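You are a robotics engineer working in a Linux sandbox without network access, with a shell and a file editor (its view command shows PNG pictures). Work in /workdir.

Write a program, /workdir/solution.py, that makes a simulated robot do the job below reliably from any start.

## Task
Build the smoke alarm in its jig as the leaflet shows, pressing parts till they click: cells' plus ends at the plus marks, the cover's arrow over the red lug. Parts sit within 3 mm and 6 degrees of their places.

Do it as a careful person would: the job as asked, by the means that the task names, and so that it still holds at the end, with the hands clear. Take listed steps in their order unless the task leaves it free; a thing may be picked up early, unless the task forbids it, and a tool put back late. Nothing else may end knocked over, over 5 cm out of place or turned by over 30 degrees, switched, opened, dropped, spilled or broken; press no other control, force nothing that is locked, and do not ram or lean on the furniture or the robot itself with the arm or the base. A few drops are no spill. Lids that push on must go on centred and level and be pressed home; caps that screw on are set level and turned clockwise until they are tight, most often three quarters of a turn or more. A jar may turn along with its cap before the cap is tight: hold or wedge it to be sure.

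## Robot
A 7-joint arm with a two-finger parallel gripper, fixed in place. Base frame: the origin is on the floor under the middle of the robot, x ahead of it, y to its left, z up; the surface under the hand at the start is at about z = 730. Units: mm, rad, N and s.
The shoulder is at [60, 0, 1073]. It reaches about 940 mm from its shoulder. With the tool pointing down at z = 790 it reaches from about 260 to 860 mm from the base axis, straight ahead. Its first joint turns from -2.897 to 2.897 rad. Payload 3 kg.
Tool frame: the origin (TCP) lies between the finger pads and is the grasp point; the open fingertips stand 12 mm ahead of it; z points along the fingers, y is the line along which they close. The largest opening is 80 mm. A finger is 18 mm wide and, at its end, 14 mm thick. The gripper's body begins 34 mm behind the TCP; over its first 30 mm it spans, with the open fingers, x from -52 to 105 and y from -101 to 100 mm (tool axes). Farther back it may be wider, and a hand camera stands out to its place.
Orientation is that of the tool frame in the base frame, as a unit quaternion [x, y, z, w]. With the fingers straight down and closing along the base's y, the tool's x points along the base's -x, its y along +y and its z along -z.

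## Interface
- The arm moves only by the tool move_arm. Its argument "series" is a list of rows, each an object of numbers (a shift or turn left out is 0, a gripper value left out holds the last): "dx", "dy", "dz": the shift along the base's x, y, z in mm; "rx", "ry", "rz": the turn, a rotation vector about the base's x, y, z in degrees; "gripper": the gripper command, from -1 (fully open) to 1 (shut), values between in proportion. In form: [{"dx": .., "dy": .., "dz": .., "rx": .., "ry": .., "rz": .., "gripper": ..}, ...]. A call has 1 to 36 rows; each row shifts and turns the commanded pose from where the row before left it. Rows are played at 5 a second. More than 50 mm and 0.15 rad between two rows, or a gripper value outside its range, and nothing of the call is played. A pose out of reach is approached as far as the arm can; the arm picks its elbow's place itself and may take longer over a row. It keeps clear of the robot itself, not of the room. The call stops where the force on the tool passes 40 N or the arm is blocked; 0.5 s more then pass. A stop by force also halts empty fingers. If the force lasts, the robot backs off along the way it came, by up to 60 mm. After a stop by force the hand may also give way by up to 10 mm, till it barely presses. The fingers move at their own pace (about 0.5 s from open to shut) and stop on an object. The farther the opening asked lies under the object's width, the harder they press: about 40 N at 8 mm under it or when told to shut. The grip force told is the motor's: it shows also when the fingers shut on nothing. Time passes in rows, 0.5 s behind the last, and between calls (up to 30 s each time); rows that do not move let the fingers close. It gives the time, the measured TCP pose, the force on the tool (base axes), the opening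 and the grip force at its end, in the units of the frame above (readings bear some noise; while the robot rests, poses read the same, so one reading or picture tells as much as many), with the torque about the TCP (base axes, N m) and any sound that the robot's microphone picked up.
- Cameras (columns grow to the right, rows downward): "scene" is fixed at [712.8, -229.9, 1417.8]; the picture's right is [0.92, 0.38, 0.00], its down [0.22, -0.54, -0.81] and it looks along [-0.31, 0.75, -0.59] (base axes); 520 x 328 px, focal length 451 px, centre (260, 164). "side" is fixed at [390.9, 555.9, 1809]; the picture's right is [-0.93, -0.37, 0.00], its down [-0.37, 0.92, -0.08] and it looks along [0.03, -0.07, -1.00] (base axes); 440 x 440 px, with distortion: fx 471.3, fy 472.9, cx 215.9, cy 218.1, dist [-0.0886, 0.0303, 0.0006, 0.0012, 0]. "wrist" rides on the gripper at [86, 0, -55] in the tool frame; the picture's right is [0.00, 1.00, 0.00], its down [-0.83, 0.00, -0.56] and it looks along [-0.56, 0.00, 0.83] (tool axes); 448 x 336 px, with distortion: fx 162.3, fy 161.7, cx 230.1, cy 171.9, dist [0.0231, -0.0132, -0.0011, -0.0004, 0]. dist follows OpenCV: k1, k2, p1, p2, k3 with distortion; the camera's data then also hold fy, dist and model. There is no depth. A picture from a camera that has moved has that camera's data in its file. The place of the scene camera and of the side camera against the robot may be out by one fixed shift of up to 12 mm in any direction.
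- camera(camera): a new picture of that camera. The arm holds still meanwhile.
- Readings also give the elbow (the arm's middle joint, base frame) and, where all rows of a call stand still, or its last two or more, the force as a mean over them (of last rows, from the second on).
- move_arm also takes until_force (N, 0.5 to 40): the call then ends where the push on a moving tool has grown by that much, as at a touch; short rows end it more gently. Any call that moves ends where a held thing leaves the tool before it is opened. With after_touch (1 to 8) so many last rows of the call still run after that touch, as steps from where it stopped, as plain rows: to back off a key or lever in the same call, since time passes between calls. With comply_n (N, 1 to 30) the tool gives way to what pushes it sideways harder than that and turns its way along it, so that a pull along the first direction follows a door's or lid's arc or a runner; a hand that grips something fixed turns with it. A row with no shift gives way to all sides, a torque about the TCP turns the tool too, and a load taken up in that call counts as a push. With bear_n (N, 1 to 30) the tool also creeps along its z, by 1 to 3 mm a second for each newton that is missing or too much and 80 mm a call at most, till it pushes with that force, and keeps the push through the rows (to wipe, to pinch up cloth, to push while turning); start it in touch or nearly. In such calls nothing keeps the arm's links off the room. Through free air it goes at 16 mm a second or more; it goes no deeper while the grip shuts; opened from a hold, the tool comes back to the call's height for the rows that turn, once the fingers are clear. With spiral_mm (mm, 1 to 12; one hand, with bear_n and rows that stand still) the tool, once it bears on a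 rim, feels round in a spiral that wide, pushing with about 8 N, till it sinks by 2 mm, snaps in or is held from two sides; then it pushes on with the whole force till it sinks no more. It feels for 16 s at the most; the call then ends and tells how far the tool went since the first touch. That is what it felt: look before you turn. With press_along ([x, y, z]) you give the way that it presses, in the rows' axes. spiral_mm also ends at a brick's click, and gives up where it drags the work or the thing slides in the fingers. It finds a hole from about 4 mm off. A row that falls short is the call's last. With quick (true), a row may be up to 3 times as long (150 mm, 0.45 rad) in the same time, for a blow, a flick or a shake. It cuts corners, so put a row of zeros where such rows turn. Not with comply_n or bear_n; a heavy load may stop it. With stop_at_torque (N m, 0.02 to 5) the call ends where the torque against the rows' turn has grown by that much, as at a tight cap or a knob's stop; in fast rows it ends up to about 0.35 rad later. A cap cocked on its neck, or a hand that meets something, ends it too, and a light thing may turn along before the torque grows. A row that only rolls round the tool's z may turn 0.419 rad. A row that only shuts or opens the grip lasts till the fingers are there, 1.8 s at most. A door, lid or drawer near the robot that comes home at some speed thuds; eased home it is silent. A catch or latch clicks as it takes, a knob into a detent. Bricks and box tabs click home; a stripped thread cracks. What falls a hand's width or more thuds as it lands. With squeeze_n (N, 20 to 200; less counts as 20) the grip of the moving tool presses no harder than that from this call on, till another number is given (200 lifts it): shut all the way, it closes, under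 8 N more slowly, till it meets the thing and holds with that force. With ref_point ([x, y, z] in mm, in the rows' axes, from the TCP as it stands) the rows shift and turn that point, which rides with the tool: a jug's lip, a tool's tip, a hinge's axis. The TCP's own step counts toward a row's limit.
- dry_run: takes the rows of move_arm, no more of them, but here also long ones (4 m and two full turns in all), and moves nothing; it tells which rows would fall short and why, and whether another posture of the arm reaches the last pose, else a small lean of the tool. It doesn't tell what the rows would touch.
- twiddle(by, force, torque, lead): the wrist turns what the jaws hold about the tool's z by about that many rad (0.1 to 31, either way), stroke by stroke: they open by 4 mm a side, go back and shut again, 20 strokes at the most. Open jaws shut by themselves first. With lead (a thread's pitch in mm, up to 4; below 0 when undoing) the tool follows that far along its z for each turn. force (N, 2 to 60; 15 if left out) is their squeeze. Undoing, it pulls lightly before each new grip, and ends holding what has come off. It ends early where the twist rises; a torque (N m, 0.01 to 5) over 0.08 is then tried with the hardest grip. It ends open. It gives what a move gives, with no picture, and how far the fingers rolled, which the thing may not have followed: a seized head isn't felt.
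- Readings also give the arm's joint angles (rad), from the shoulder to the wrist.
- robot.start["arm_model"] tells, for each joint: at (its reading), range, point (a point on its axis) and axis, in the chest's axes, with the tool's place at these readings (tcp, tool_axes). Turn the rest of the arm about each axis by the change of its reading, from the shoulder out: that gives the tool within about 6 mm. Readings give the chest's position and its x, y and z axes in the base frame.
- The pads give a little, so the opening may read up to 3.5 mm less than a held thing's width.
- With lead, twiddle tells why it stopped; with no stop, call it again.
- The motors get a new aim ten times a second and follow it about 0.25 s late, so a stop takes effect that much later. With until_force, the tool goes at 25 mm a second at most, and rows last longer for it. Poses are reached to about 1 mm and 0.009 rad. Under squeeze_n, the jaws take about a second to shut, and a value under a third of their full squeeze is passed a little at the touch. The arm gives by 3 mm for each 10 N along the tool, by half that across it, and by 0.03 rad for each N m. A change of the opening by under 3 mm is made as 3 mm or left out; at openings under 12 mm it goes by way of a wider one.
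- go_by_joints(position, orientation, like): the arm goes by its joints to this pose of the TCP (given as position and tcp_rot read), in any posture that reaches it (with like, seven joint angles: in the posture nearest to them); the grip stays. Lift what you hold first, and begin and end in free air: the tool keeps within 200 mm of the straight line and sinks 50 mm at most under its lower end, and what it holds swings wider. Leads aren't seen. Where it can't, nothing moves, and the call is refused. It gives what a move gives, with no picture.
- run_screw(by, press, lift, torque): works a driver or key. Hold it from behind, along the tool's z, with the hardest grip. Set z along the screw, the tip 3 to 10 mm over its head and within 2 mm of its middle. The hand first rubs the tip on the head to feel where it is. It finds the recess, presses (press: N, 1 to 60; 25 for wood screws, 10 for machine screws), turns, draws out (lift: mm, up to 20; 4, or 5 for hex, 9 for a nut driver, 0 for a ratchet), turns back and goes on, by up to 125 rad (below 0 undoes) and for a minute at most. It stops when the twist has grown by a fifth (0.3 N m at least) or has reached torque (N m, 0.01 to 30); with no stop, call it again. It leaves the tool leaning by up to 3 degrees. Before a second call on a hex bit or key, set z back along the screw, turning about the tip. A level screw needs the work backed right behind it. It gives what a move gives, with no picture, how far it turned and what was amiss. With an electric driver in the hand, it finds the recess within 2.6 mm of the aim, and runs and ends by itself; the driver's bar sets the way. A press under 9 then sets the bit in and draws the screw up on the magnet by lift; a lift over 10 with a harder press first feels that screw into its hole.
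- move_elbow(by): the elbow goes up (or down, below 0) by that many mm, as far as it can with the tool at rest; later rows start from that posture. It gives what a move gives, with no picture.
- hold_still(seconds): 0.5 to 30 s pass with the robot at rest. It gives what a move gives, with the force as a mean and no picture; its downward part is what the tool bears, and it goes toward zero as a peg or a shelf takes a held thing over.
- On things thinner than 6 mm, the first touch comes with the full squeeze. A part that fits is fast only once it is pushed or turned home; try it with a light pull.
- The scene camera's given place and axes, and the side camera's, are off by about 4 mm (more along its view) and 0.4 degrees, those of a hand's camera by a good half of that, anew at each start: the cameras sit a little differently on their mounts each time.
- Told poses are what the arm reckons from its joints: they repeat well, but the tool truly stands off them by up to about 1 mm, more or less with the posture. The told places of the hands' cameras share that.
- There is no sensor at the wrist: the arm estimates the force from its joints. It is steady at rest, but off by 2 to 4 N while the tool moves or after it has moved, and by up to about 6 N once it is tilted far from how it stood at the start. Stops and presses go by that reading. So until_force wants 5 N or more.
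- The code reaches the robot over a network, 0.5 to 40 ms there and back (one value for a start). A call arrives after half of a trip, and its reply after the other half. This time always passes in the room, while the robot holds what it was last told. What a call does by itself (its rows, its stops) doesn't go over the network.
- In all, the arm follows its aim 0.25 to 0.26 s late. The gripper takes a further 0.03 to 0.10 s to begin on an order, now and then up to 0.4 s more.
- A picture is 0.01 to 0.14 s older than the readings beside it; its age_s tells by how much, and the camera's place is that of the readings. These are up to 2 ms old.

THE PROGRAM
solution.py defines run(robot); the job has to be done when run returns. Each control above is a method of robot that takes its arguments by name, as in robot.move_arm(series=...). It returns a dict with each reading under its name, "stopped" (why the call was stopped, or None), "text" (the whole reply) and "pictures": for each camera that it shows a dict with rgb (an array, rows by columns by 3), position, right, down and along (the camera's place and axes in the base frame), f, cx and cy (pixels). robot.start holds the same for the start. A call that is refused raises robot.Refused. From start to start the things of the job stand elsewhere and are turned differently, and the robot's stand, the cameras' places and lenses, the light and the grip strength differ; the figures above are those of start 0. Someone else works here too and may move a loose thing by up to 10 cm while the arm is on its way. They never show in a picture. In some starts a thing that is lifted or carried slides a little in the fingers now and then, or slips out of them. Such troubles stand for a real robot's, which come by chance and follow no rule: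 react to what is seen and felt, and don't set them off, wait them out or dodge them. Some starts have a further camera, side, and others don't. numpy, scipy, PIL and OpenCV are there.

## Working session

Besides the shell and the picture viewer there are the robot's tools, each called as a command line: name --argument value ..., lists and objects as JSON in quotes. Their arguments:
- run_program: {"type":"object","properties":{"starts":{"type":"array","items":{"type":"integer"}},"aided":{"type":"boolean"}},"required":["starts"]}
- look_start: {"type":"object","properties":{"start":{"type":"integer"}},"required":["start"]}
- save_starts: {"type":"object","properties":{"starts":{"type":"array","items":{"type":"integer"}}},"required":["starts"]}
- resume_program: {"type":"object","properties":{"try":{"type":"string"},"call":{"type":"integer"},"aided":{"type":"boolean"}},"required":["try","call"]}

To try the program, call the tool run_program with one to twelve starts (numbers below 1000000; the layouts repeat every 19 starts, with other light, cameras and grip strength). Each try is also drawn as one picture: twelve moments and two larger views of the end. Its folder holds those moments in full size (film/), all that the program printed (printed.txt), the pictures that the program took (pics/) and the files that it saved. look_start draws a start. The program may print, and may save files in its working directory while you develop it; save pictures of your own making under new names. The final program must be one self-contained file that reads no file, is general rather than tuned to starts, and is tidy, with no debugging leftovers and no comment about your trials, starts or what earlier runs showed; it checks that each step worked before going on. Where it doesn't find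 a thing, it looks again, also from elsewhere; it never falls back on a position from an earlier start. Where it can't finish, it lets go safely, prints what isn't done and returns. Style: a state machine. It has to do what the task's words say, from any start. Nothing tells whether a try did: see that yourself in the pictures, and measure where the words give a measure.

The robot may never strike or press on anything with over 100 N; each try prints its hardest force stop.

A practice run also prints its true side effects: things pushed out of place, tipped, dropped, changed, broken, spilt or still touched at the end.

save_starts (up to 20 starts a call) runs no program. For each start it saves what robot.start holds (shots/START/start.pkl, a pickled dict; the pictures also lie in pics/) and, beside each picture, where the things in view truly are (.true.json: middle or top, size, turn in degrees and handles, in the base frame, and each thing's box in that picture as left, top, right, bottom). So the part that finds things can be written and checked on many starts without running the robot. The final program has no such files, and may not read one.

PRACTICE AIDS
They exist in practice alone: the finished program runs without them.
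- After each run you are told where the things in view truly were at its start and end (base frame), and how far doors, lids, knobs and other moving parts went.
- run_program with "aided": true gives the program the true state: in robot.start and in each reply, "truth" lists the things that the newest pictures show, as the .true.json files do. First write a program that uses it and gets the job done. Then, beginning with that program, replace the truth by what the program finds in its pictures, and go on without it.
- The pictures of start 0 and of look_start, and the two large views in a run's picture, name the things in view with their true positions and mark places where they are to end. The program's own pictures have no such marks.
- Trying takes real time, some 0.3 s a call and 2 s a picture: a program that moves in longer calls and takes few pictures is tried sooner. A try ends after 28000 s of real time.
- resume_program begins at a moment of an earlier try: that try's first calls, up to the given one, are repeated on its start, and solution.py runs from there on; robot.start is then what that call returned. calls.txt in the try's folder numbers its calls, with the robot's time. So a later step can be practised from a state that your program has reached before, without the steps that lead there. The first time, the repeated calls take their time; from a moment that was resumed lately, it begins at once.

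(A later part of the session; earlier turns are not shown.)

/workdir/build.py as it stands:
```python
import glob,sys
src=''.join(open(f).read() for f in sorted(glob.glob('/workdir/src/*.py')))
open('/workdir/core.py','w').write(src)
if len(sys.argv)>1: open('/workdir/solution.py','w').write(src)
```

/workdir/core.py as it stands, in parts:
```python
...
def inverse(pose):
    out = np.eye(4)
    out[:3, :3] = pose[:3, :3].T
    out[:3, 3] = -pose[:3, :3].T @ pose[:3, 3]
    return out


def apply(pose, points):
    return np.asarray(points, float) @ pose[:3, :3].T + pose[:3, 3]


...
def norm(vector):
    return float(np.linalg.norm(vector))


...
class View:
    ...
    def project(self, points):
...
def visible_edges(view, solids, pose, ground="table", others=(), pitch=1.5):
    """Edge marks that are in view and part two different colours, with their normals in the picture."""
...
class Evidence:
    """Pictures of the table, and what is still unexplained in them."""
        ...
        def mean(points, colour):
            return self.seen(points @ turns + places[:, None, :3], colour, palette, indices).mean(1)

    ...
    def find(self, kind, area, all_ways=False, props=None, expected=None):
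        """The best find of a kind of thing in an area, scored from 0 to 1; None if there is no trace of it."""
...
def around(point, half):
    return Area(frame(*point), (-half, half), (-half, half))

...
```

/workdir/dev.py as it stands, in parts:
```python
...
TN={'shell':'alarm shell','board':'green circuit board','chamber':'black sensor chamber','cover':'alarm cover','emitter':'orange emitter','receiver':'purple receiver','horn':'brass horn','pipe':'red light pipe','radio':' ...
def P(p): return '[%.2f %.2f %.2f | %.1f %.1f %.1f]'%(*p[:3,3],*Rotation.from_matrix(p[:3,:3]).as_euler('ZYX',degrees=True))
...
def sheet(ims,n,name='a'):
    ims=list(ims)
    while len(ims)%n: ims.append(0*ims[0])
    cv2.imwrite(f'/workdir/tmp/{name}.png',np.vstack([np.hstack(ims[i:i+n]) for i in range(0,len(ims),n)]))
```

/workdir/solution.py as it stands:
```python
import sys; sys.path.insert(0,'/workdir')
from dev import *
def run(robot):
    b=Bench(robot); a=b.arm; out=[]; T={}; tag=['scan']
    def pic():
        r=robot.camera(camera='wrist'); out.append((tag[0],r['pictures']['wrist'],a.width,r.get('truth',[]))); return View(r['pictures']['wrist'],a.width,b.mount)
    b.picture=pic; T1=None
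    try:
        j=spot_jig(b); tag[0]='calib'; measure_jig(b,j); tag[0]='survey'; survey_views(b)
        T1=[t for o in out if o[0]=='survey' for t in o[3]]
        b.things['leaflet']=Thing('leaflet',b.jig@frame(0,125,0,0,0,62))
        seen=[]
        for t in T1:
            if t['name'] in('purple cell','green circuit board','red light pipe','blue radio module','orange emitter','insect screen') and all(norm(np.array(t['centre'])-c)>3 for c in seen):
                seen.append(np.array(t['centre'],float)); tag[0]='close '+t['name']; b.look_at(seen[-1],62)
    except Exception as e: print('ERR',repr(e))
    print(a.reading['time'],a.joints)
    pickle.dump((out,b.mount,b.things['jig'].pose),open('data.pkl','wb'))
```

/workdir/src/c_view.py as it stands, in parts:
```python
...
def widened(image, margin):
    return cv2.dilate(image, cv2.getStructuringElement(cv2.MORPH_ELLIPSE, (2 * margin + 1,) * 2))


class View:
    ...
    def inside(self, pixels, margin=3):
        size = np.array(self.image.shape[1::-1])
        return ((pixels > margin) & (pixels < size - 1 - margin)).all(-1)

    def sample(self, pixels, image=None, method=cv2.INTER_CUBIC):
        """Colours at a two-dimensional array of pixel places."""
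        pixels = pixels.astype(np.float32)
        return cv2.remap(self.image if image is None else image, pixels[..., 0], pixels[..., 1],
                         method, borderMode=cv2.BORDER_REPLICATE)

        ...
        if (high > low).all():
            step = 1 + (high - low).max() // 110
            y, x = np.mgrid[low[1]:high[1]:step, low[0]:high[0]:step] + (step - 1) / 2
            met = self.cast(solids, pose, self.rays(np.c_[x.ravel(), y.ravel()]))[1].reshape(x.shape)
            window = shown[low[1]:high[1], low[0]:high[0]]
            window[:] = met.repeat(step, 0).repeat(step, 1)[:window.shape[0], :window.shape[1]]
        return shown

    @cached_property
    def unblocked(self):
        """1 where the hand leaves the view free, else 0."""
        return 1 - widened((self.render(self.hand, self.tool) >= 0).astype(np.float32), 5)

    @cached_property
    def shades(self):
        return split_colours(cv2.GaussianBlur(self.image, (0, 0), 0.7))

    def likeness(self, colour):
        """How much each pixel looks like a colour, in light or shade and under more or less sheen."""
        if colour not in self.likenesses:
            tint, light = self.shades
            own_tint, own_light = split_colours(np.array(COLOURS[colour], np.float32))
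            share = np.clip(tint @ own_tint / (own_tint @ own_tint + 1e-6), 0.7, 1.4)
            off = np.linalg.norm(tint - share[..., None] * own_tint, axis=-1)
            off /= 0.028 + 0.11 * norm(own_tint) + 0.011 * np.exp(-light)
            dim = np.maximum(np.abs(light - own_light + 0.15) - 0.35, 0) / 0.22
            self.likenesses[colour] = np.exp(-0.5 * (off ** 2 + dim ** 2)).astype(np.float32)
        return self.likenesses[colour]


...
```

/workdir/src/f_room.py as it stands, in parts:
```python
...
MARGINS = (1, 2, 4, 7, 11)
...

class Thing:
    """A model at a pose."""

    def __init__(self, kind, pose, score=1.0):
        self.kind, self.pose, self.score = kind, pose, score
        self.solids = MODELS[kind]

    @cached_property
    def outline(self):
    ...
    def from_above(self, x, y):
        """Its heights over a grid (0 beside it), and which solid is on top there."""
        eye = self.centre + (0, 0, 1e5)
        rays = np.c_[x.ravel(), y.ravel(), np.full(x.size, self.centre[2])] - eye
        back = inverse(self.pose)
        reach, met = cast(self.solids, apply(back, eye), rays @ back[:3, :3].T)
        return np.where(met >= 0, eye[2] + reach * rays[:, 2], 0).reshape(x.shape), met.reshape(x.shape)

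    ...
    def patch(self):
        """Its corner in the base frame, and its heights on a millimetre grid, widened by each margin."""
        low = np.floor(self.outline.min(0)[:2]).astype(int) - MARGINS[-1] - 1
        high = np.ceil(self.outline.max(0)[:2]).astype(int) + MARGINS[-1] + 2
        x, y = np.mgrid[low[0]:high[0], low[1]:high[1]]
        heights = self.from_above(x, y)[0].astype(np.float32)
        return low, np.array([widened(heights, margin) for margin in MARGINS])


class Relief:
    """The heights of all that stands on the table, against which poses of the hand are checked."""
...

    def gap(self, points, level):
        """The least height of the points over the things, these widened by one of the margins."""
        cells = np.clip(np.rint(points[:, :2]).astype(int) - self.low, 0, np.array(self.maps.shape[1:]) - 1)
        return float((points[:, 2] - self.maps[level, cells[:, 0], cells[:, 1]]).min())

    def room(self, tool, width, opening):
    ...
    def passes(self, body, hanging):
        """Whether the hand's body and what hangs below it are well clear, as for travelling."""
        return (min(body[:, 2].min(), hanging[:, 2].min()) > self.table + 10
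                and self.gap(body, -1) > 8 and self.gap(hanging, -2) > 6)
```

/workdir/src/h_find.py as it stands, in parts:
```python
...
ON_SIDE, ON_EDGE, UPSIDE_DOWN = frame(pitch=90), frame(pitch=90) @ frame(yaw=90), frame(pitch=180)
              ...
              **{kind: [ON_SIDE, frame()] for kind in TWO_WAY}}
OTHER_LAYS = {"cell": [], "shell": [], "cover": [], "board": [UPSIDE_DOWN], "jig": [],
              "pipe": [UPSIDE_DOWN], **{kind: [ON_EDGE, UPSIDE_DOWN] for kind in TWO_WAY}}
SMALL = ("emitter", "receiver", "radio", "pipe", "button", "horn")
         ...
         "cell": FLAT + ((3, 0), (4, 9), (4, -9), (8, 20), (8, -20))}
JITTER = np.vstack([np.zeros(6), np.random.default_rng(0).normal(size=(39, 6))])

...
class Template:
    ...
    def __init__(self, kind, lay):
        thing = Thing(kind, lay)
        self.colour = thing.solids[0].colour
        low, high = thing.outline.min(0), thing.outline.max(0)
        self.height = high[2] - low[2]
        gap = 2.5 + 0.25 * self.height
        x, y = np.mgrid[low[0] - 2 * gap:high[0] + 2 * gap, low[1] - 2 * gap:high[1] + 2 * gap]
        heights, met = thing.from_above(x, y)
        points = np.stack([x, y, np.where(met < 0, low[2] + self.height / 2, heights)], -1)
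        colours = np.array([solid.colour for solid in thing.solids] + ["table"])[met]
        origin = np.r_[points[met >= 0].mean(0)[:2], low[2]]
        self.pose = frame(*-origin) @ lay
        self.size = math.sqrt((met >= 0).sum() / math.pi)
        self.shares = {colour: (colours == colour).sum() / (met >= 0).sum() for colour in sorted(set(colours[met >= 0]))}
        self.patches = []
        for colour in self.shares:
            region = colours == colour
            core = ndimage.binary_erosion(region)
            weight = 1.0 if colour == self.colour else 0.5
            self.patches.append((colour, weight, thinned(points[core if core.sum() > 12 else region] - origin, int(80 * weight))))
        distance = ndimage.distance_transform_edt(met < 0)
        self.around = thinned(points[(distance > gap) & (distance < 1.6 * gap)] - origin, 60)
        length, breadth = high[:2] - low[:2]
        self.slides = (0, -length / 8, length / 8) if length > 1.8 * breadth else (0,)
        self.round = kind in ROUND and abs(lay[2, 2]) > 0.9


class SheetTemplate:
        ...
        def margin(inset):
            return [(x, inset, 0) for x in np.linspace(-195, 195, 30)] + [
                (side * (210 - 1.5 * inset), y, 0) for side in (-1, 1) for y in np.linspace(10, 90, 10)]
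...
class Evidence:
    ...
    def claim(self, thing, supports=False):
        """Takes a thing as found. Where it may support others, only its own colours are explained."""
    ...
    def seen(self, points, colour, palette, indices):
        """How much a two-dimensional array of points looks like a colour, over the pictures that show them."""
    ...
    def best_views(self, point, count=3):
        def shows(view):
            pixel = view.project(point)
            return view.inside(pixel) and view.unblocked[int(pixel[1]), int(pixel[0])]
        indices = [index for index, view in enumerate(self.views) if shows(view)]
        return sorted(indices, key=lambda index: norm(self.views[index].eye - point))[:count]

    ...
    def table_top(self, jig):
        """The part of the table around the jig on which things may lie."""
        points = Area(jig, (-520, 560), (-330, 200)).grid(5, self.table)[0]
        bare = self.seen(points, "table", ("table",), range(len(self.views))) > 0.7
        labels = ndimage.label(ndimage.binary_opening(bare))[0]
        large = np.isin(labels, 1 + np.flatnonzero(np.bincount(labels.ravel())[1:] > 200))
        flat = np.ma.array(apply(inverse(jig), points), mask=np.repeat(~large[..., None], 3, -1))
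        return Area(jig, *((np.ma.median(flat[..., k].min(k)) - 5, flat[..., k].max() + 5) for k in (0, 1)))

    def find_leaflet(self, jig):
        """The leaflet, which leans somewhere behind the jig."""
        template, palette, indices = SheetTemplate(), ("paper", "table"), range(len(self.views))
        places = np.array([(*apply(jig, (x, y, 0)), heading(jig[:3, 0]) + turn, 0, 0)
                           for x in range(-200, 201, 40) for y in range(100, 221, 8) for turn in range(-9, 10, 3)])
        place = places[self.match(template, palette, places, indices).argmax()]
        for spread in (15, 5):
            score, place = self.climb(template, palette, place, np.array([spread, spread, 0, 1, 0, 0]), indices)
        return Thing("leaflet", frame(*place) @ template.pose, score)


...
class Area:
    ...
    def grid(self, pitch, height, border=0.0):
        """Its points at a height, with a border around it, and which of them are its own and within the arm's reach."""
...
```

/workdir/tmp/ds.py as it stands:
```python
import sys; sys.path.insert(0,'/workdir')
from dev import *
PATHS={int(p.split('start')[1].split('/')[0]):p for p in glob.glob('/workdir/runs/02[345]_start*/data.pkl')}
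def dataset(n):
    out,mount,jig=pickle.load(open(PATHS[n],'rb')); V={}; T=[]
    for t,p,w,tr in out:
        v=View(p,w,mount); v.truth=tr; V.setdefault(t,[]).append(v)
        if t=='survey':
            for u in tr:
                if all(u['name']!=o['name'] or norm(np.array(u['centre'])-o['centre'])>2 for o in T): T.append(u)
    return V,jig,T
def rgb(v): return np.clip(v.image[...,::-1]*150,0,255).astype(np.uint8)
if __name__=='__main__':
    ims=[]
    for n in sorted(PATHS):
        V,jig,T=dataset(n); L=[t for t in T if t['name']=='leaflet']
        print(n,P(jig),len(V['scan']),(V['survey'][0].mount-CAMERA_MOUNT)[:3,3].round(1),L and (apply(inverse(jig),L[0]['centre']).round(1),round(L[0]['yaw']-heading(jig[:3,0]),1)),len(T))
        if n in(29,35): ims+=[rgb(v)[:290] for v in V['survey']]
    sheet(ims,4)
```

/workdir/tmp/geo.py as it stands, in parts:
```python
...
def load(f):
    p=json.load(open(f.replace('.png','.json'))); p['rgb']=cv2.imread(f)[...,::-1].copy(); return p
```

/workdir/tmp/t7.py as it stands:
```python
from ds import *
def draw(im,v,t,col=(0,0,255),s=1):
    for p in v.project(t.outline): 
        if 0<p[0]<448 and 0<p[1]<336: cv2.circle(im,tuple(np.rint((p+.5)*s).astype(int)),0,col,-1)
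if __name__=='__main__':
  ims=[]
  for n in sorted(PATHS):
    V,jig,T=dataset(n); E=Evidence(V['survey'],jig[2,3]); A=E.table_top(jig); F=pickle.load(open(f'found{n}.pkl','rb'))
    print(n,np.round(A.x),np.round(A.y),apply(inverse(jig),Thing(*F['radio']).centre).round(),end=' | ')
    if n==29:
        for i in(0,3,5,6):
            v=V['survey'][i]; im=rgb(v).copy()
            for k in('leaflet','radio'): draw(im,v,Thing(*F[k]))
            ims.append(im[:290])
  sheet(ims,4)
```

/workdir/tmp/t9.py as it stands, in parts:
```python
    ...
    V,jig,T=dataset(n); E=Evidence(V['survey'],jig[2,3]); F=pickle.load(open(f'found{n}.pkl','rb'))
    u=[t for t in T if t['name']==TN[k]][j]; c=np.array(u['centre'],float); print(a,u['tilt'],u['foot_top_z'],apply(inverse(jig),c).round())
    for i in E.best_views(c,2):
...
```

```bash
cd /workdir/tmp && cat > t8.py <<'E'
from ds import *
from t7 import draw
ims=[]
for n,i in ((1,0),(1,2),(22,2),(25,0),(25,2),(28,0)):
    V,jig,T=dataset(n); vs=V['close purple cell'][i:i+2]; E=Evidence(vs,jig[2,3]); mid=np.mean([v.tool[:3,3]+45*v.tool[:3,0] for v in vs],0)
    u=min([u for v in vs for u in v.truth if u['name']==TN['cell']],key=lambda u:norm((np.array(u['centre'])-mid)[:2])); c=np.array(u['centre'],float)
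    t=E.find('cell',around(c,12)); print(n,P(t.pose),np.round(t.parts,2),c,u['yaw'],u['tilt'],u['foot_top_z'],round(norm(vs[0].eye-vs[1].eye)))
    for v in vs:
        im=cv2.resize(np.clip(v.image[...,::-1]*190,0,255).astype(np.uint8),None,fx=2,fy=2,interpolation=cv2.INTER_CUBIC)
        tr=visible_edges(v,t.solids,t.pose,'mesh')
        for p in v.project(apply(t.pose,tr.points)): cv2.circle(im,tuple(np.rint(p*2+.5).astype(int)),0,(0,255,255),-1)
        p=(v.project(c)*2).astype(int)+110; im=cv2.copyMakeBorder(im,110,110,110,110,0); ims.append(im[p[1]-110:p[1]+110,p[0]-110:p[0]+110])
sheet(ims,6)
E
python3 t8.py
```

```text
Traceback (most recent call last):
  File "/workdir/tmp/t8.py", line 7, in <module>
    t=E.find('cell',around(c,12)); print(n,P(t.pose),np.round(t.parts,2),c,u['yaw'],u['tilt'],u['foot_top_z'],round(norm(vs[0].eye-vs[1].eye)))
                                             ^^^^^^
AttributeError: 'NoneType' object has no attribute 'pose'
```

View /workdir/tmp/a.png

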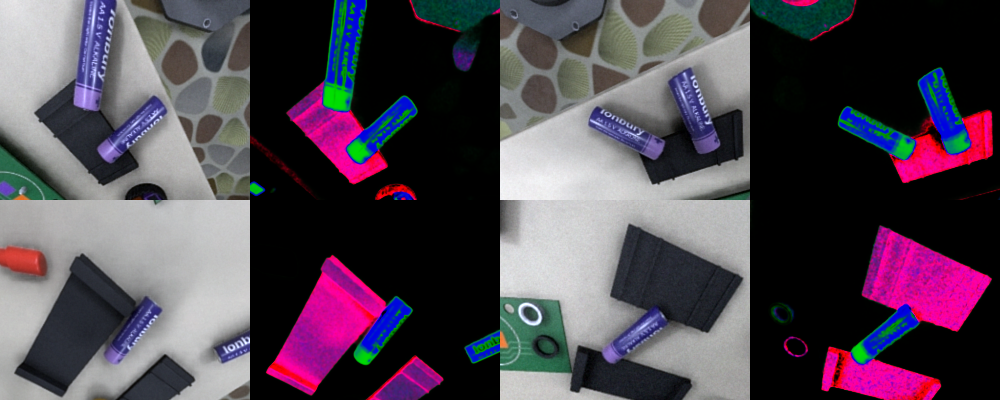

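```bash
cd /workdir && sed -i 's|self.slides = (0, -length / 8, length / 8) if length > 1.8 \* breadth else (0,)|self.slides = np.linspace(-1, 1, 2 * round(length / breadth - 1) + 1) * max(0.0, length - breadth) / 3|' src/h_find.py && python3 - <<'E'
p='/workdir/src/h_find.py'; s=open(p).read()
s=s.replace("self.slides = np.linspace(-1, 1, 2 * round(length / breadth - 1) + 1) * max(0.0, length - breadth) / 3","self.slides = [k * length / 9 for k in range(-3, 4) if abs(k) <= max(0.0, length / breadth - 0.55)]")
open(p,'w').write(s)
E
python3 build.py; cd tmp; sed -i 's/around(c,12)/around(c,22)/' t8.py; python3 t8.py
```

```text
1 [190.99 418.79 741.95 | 53.2 79.7 -0.0] [0.65 0.9 ] [191. 419. 741.] 53.0 10 [730.0, 753.0] 48
1 [218.41 385.50 741.71 | 86.9 85.5 -0.0] [0.69 0.84] [218. 385. 741.] 87.0 24 [728.0, 754.0] 47
22 [290.18 494.15 740.59 | 143.5 81.5 0.0] [0.66 0.84] [289. 495. 740.] 143.0 7 [730.0, 750.0] 50
25 [371.33 334.35 736.62 | 79.6 90.0 0.0] [0.7  0.66] [371. 336. 737.] 80.0 0 [730.0, 744.0] 50
25 [444.96 249.49 739.89 | -89.2 89.5 -0.0] [0.75 0.85] [445. 250. 740.] -89.0 0 [733.0, 747.0] 51
28 [57.09 521.58 743.41 | -135.0 89.9 -180.0] [0.72 0.79] [ 57. 523. 743.] 45.0 0 [736.0, 750.0] 52
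```

View /workdir/tmp/a.png

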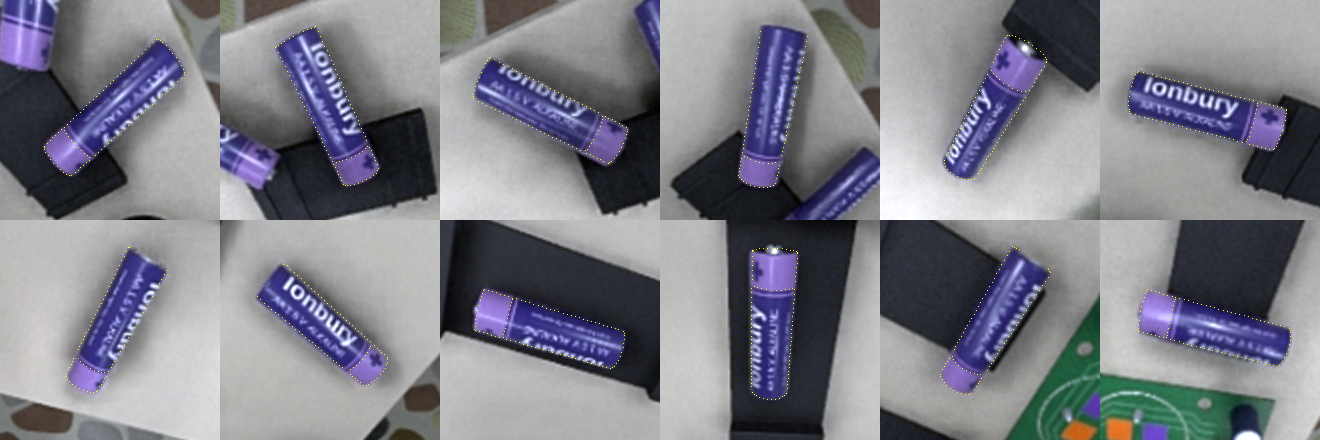

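```bash
cd /workdir
python3 - <<'E'
p='/workdir/src/h_find.py'; s=open(p).read()
s=s.replace('''"jig": [],\n''','''"jig": [], "screen": [ON_SIDE],\n''')
s=s.replace("> 0.7\n        labels = ndimage.label(ndimage.binary_opening(bare))[0]","> 0.75\n        labels = ndimage.label(ndimage.binary_opening(bare, iterations=2))[0]")
s=s.replace('''    def find_leaflet(self, jig):''','''    def bare_places(self, area):
        """Places with bare table all round them."""
        points, allowed = area.grid(10, self.table, 10)
        bare = allowed & (self.seen(points, "table", ("table",), range(len(self.views))) > 0.5)
        return points[ndimage.binary_erosion(bare, np.ones((5, 5)))][:, :2]

    def shows(self, points, maps):
        """Whether any picture shows the points where its map is set."""
        shown = np.zeros(points.shape[:2], bool)
        for view, marked in zip(self.views, maps):
            pixels = view.project(points)
            shown |= view.inside(pixels) & (view.sample(pixels, marked * view.unblocked, cv2.INTER_NEAREST) > 0)
        return shown

    def clutter(self, area, pitch=3):
        """All else that stands in an area, carved out of the space in which no picture shows table.
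        Returns the map's corner, its heights, and where flat black trays lie."""
        corners = apply(area.pose, [(x, y, 0) for x in area.x for y in area.y])[:, :2]
        low, high = np.floor(corners.min(0)).astype(int), np.ceil(corners.max(0)).astype(int)
        x, y = np.mgrid[low[0]:high[0]:pitch, low[1]:high[1]:pitch] + pitch / 2
        points = np.stack([x, y, np.full(x.shape, self.table)], -1)
        local = apply(inverse(area.pose), points)
        table, black = ([view.likeness(colour) > 0.2 for view in self.views] for colour in ("table", "black"))
        odd = [~bare & (explained < 0.2) for bare, explained in zip(table, self.explained)]
        known = Relief([thing.patch for thing in self.known], self.table).heights(points.reshape(-1, 3), 1).reshape(x.shape)
        standing = (local[..., 0] == local[..., 0].clip(*area.x)) & (local[..., 1] == local[..., 1].clip(*area.y))
        standing &= (known == 0) & ~self.shows(points, table) & self.shows(points, odd)
        trays = ndimage.binary_opening(standing & self.shows(points, black), np.ones((2, 2)))
        standing &= ~ndimage.binary_dilation(trays, iterations=2)
        heights = np.zeros(x.shape, np.float32)
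        for level in (8, 16, 25, 35, 50, 65, 80, 100, 120, 140):
            standing = ndimage.binary_opening(standing, np.ones((3, 3)))
            heights[standing] = self.table + level
            standing &= ~self.shows(points + (0, 0, level), table) & self.shows(points + (0, 0, level), odd)
        return low, *(grid.repeat(pitch, 0).repeat(pitch, 1) for grid in (heights, trays))

    def find_leaflet(self, jig):''')
s=s.replace('''        def shows(view):
            pixel = view.project(point)
            return view.inside(pixel) and view.unblocked[int(pixel[1]), int(pixel[0])]
        indices = [index for index, view in enumerate(self.views) if shows(view)]
''','''        indices = [index for index, view in enumerate(self.views) if view.sees(point)]
''')
open(p,'w').write(s)
p='/workdir/src/c_view.py'; s=open(p).read()
s=s.replace('''    def sample(self, pixels''','''    def sees(self, point):
        pixel = self.project(point)
        return self.inside(pixel) and self.unblocked[int(pixel[1]), int(pixel[0])] > 0

    def sample(self, pixels''')
open(p,'w').write(s)
p='/workdir/src/f_room.py'; s=open(p).read()
s=s.replace('''        heights = self.from_above(x, y)[0].astype(np.float32)
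        return low, np.array([widened(heights, margin) for margin in MARGINS])
''','''        return height_patch(low, self.from_above(x, y)[0])
''')
s=s.replace('''        """Its corner in the base frame, and its heights on a millimetre grid, widened by each margin."""\n''','')
s=s.replace('''class Thing:''','''def height_patch(low, heights):
    """Heights on a millimetre grid that begins at a corner, widened by each of the margins."""
    return low, np.array([widened(heights.astype(np.float32), margin) for margin in MARGINS])


class Thing:''')
s=s.replace('''    def gap(self, points, level):
        """The least height of the points over the things, these widened by one of the margins."""
        cells = np.clip(np.rint(points[:, :2]).astype(int) - self.low, 0, np.array(self.maps.shape[1:]) - 1)
        return float((points[:, 2] - self.maps[level, cells[:, 0], cells[:, 1]]).min())
''','''    def heights(self, points, level):
        """The heights of the things under the points, these things widened by one of the margins."""
        cells = np.clip(np.rint(points[:, :2]).astype(int) - self.low, 0, np.array(self.maps.shape[1:]) - 1)
        return self.maps[level, cells[:, 0], cells[:, 1]]

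    def gap(self, points, level):
        return float((points[:, 2] - self.heights(points, level)).min())
''')
s=s.replace("return (min(body[:, 2].min(), hanging[:, 2].min()) > self.table + 10\n","return (min(body[:, 2].min(), hanging[:, 2].min()) > self.table + 10\n")
open(p,'w').write(s)
E
python3 build.py; cd tmp; cat > t8.py <<'E'
from ds import *
import time
ims=[]
for n in (1,19,26,29,32,35):
    V,jig,T=dataset(n); E=Evidence(V['survey'],jig[2,3]); F=pickle.load(open(f'found{n}.pkl','rb')); E.claim(Thing('jig',jig),True)
    for v in F.values(): E.claim(Thing(*v))
    A=E.table_top(jig); t0=time.time(); low,H,D=E.clutter(A); B=E.bare_places(A); print(n,np.round(A.x),np.round(A.y),round(time.time()-t0,1),end=' ')
    R=Relief([t.patch for t in E.known],730); x,y=np.meshgrid(np.arange(-420,580,2.),np.arange(220,-280,-2.)); p=apply(jig,np.stack([x,y,0*x],-1)).reshape(-1,3)
    h=lambda R:np.clip((R.heights(p,0).reshape(x.shape)-730),0,None)
    k,c,d=h(R),h(Relief([height_patch(low,H)],730)),h(Relief([height_patch(low,D*741.)],730))
    im=np.dstack([(d>0)*255,np.clip((k>0)*80+k*2,0,255),np.clip((c>0)*80+c*1.3,0,255)]).astype(np.uint8).copy()
    for b in apply(inverse(jig),np.c_[B,0*B[:,0]]): im[int((220-b[1])/2),int((b[0]+420)/2)]=255
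    ims.append(im)
sheet(ims,3)
E
python3 t8.py
```

```text
1 [-375.  560.] [-240.  200.] 1.2 19 [-375.  560.] [-245.  200.] 1.2 26 [-375.  560.] [-245.  200.] 1.2 29 [-375.  560.] [-240.  200.] 1.1 32 [-375.  560.] [-245.  200.] 1.2 35 [-380.  560.] [-245.  200.] 1.2 
```

View /workdir/tmp/a.png

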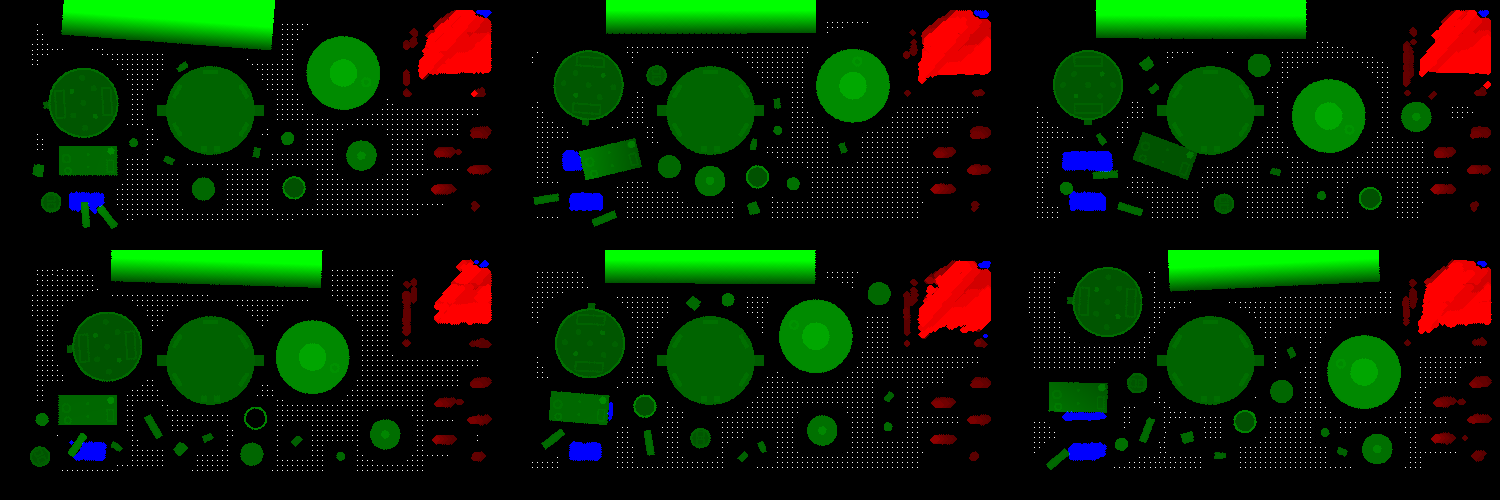

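```bash
cd /workdir/tmp; cat > t11.py <<'E'
from ds import *
ims=[]
for n in (29,32):
    V,jig,T=dataset(n)
    for i,(x0,y0) in ((3,(0,130)),(2,(0,130)),(4,(0,0))):
        v=V['survey'][i]; im=rgb(v).copy(); L=v.likeness('table'); m=np.dstack([L>0.6,L>0.2,L>0.2])*np.uint8(255)
        for z,col in((0,(0,0,255)),(100,(0,255,0))):
            for p in v.project(apply(jig,[(x,28,z) for x in range(374,560,10)]+[(374,y,z) for y in range(28,150,10)])): cv2.circle(im,tuple(p.astype(int)),1,col,-1)
        ims+=[im[y0:y0+170,x0:x0+240],m[y0:y0+170,x0:x0+240]]
sheet(ims,6)
E
python3 t11.py
```

```text
(no output)
```

View /workdir/tmp/a.png

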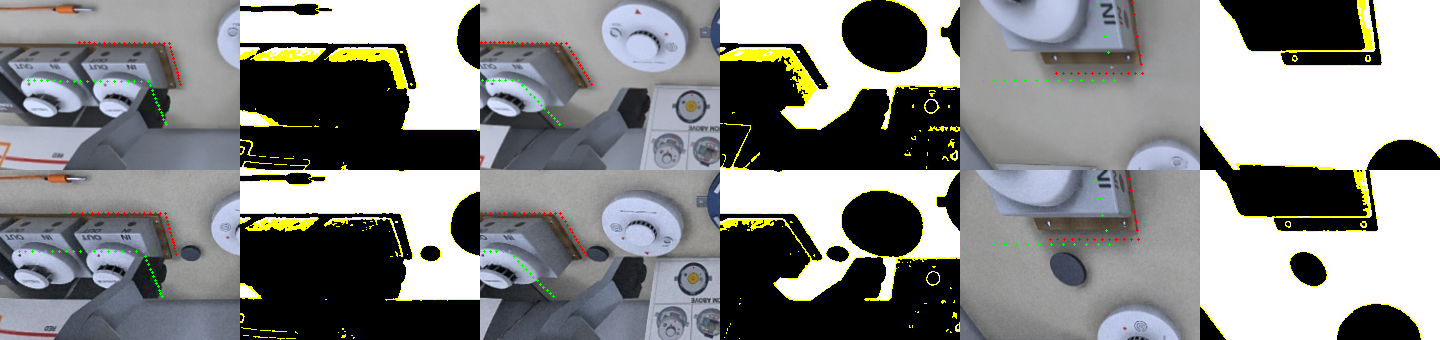

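```bash
cd /workdir && python3 - <<'E'
p='/workdir/src/c_view.py'; s=open(p).read()
s=s.replace('''    def likeness(self, colour):''','''    @cached_property
    def open_table(self):
        """Where the picture shows wide stretches of table."""
        labels = ndimage.label(ndimage.binary_opening(self.likeness("table") > 0.6, np.ones((5, 5))))[0]
        wide = (np.bincount(labels.ravel()) > 700)[labels] & (labels > 0)
        return ndimage.binary_dilation(wide, iterations=4, mask=self.likeness("table") > 0.15)

    def likeness(self, colour):''')
open(p,'w').write(s)
p='/workdir/src/h_find.py'; s=open(p).read()
s=s.replace('''        table, black = ([view.likeness(colour) > 0.2 for view in self.views] for colour in ("table", "black"))
        odd = [~bare & (explained < 0.2) for bare, explained in zip(table, self.explained)]
''','''        table = [view.open_table for view in self.views]
        black = [view.likeness("black") > 0.3 for view in self.views]
        odd = [(view.likeness("table") < 0.3) & (explained < 0.2) for view, explained in zip(self.views, self.explained)]
''')
s=s.replace("trays = ndimage.binary_opening(standing & self.shows(points, black), np.ones((2, 2)))","trays = ndimage.binary_opening(standing & ~self.shows(points, lighter), np.ones((2, 2)))")
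s=s.replace('''        black = [view.likeness("black") > 0.3 for view in self.views]\n''','')
s=s.replace('''        known = Relief(''','''        lighter = [marked & (view.shades[1] > -0.7) for view, marked in zip(self.views, odd)]
        known = Relief(''')
s=s.replace("trays = ndimage.binary_opening(standing & ~self.shows(points, lighter), np.ones((2, 2)))","""trays = ndimage.binary_opening(standing & ~self.shows(points, lighter), np.ones((2, 2)))
        trays = ndimage.binary_dilation(trays, iterations=2, mask=standing)""").replace("standing &= ~ndimage.binary_dilation(trays, iterations=2)","standing &= ~trays")
open(p,'w').write(s)
E
python3 build.py; cd tmp; python3 t8.py
```

```text
1 [-375.  560.] [-240.  200.] 1.2 19 [-375.  560.] [-245.  200.] 1.2 26 [-375.  560.] [-245.  200.] 1.2 29 [-375.  560.] [-240.  200.] 1.2 32 [-375.  560.] [-245.  200.] 1.1 35 [-380.  560.] [-245.  200.] 1.2 
```

View /workdir/tmp/a.png

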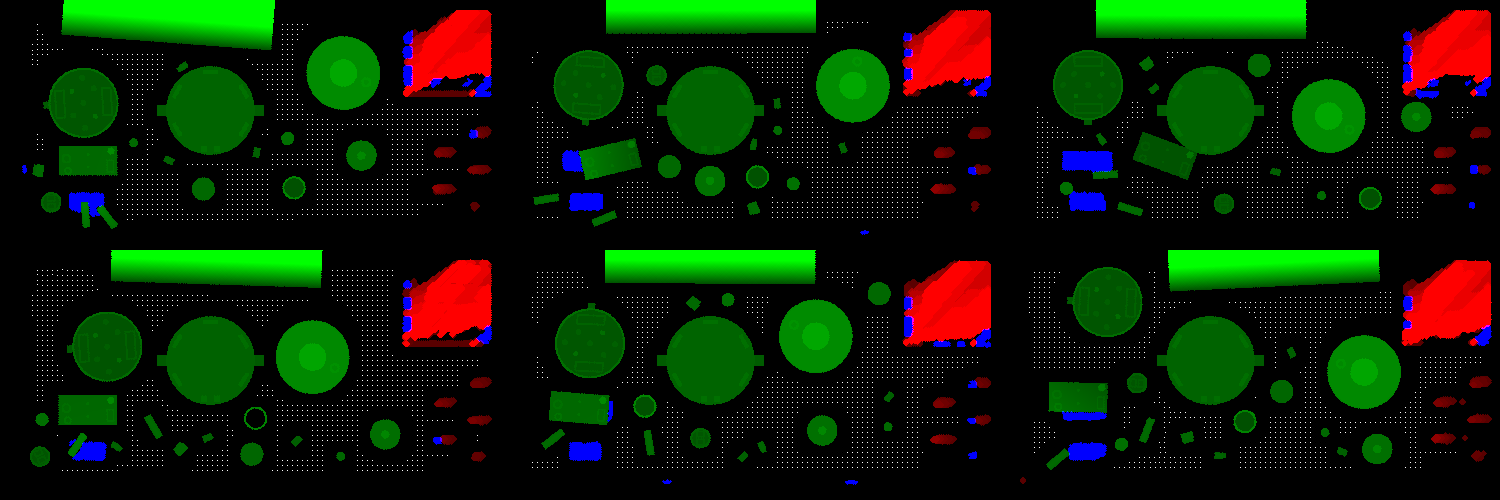

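```bash
cd /workdir && python3 - <<'E'
p='/workdir/src/h_find.py'; s=open(p).read()
a=s.index('        table = [view.open_table'); b=s.index('        return low, *(grid')
s=s[:a]+'''        table = [view.open_table for view in self.views]
        odd = [(view.likeness("table") < 0.3) & (explained < 0.2) for view, explained in zip(self.views, self.explained)]
        light = [marked & (view.shades[1] > -0.7) for view, marked in zip(self.views, odd)]

        def filled(level):
            return ~self.shows(points + (0, 0, level), table) & self.shows(points + (0, 0, level), odd)

        known = Relief([thing.patch for thing in self.known], self.table).heights(points.reshape(-1, 3), 1).reshape(x.shape)
        inside = (local[..., 0] == local[..., 0].clip(*area.x)) & (local[..., 1] == local[..., 1].clip(*area.y))
        labels, count = ndimage.label(ndimage.binary_opening(inside & (known == 0) & filled(0), np.ones((2, 2))))
        dark = ndimage.mean(~self.shows(points, light), labels, range(count + 1)) > 0.4
        trays = dark[labels] & (labels > 0)
        standing = ndimage.binary_closing((labels > 0) & ~trays, np.ones((13, 13)), border_value=1) & inside & (known == 0)
        heights = np.zeros(x.shape, np.float32)
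        for level, above in zip(CARVING_LEVELS, CARVING_LEVELS[1:]):
            heights[ndimage.binary_opening(standing & filled(level), np.ones((3, 3)))] = self.table + above
'''+s[b:]
s=s.replace("JITTER =","CARVING_LEVELS = (0, 8, 16, 25, 35, 50, 65, 80, 100, 120, 140)\nJITTER =")
open(p,'w').write(s)
E
python3 build.py; cd tmp; sed -i 's/(1,19,26,29,32,35)/(1,26,29)/' t8.py; python3 t8.py
```

```text
1 [-375.  560.] [-240.  200.] 1.3 26 [-375.  560.] [-245.  200.] 1.2 29 [-375.  560.] [-240.  200.] 1.3 
```

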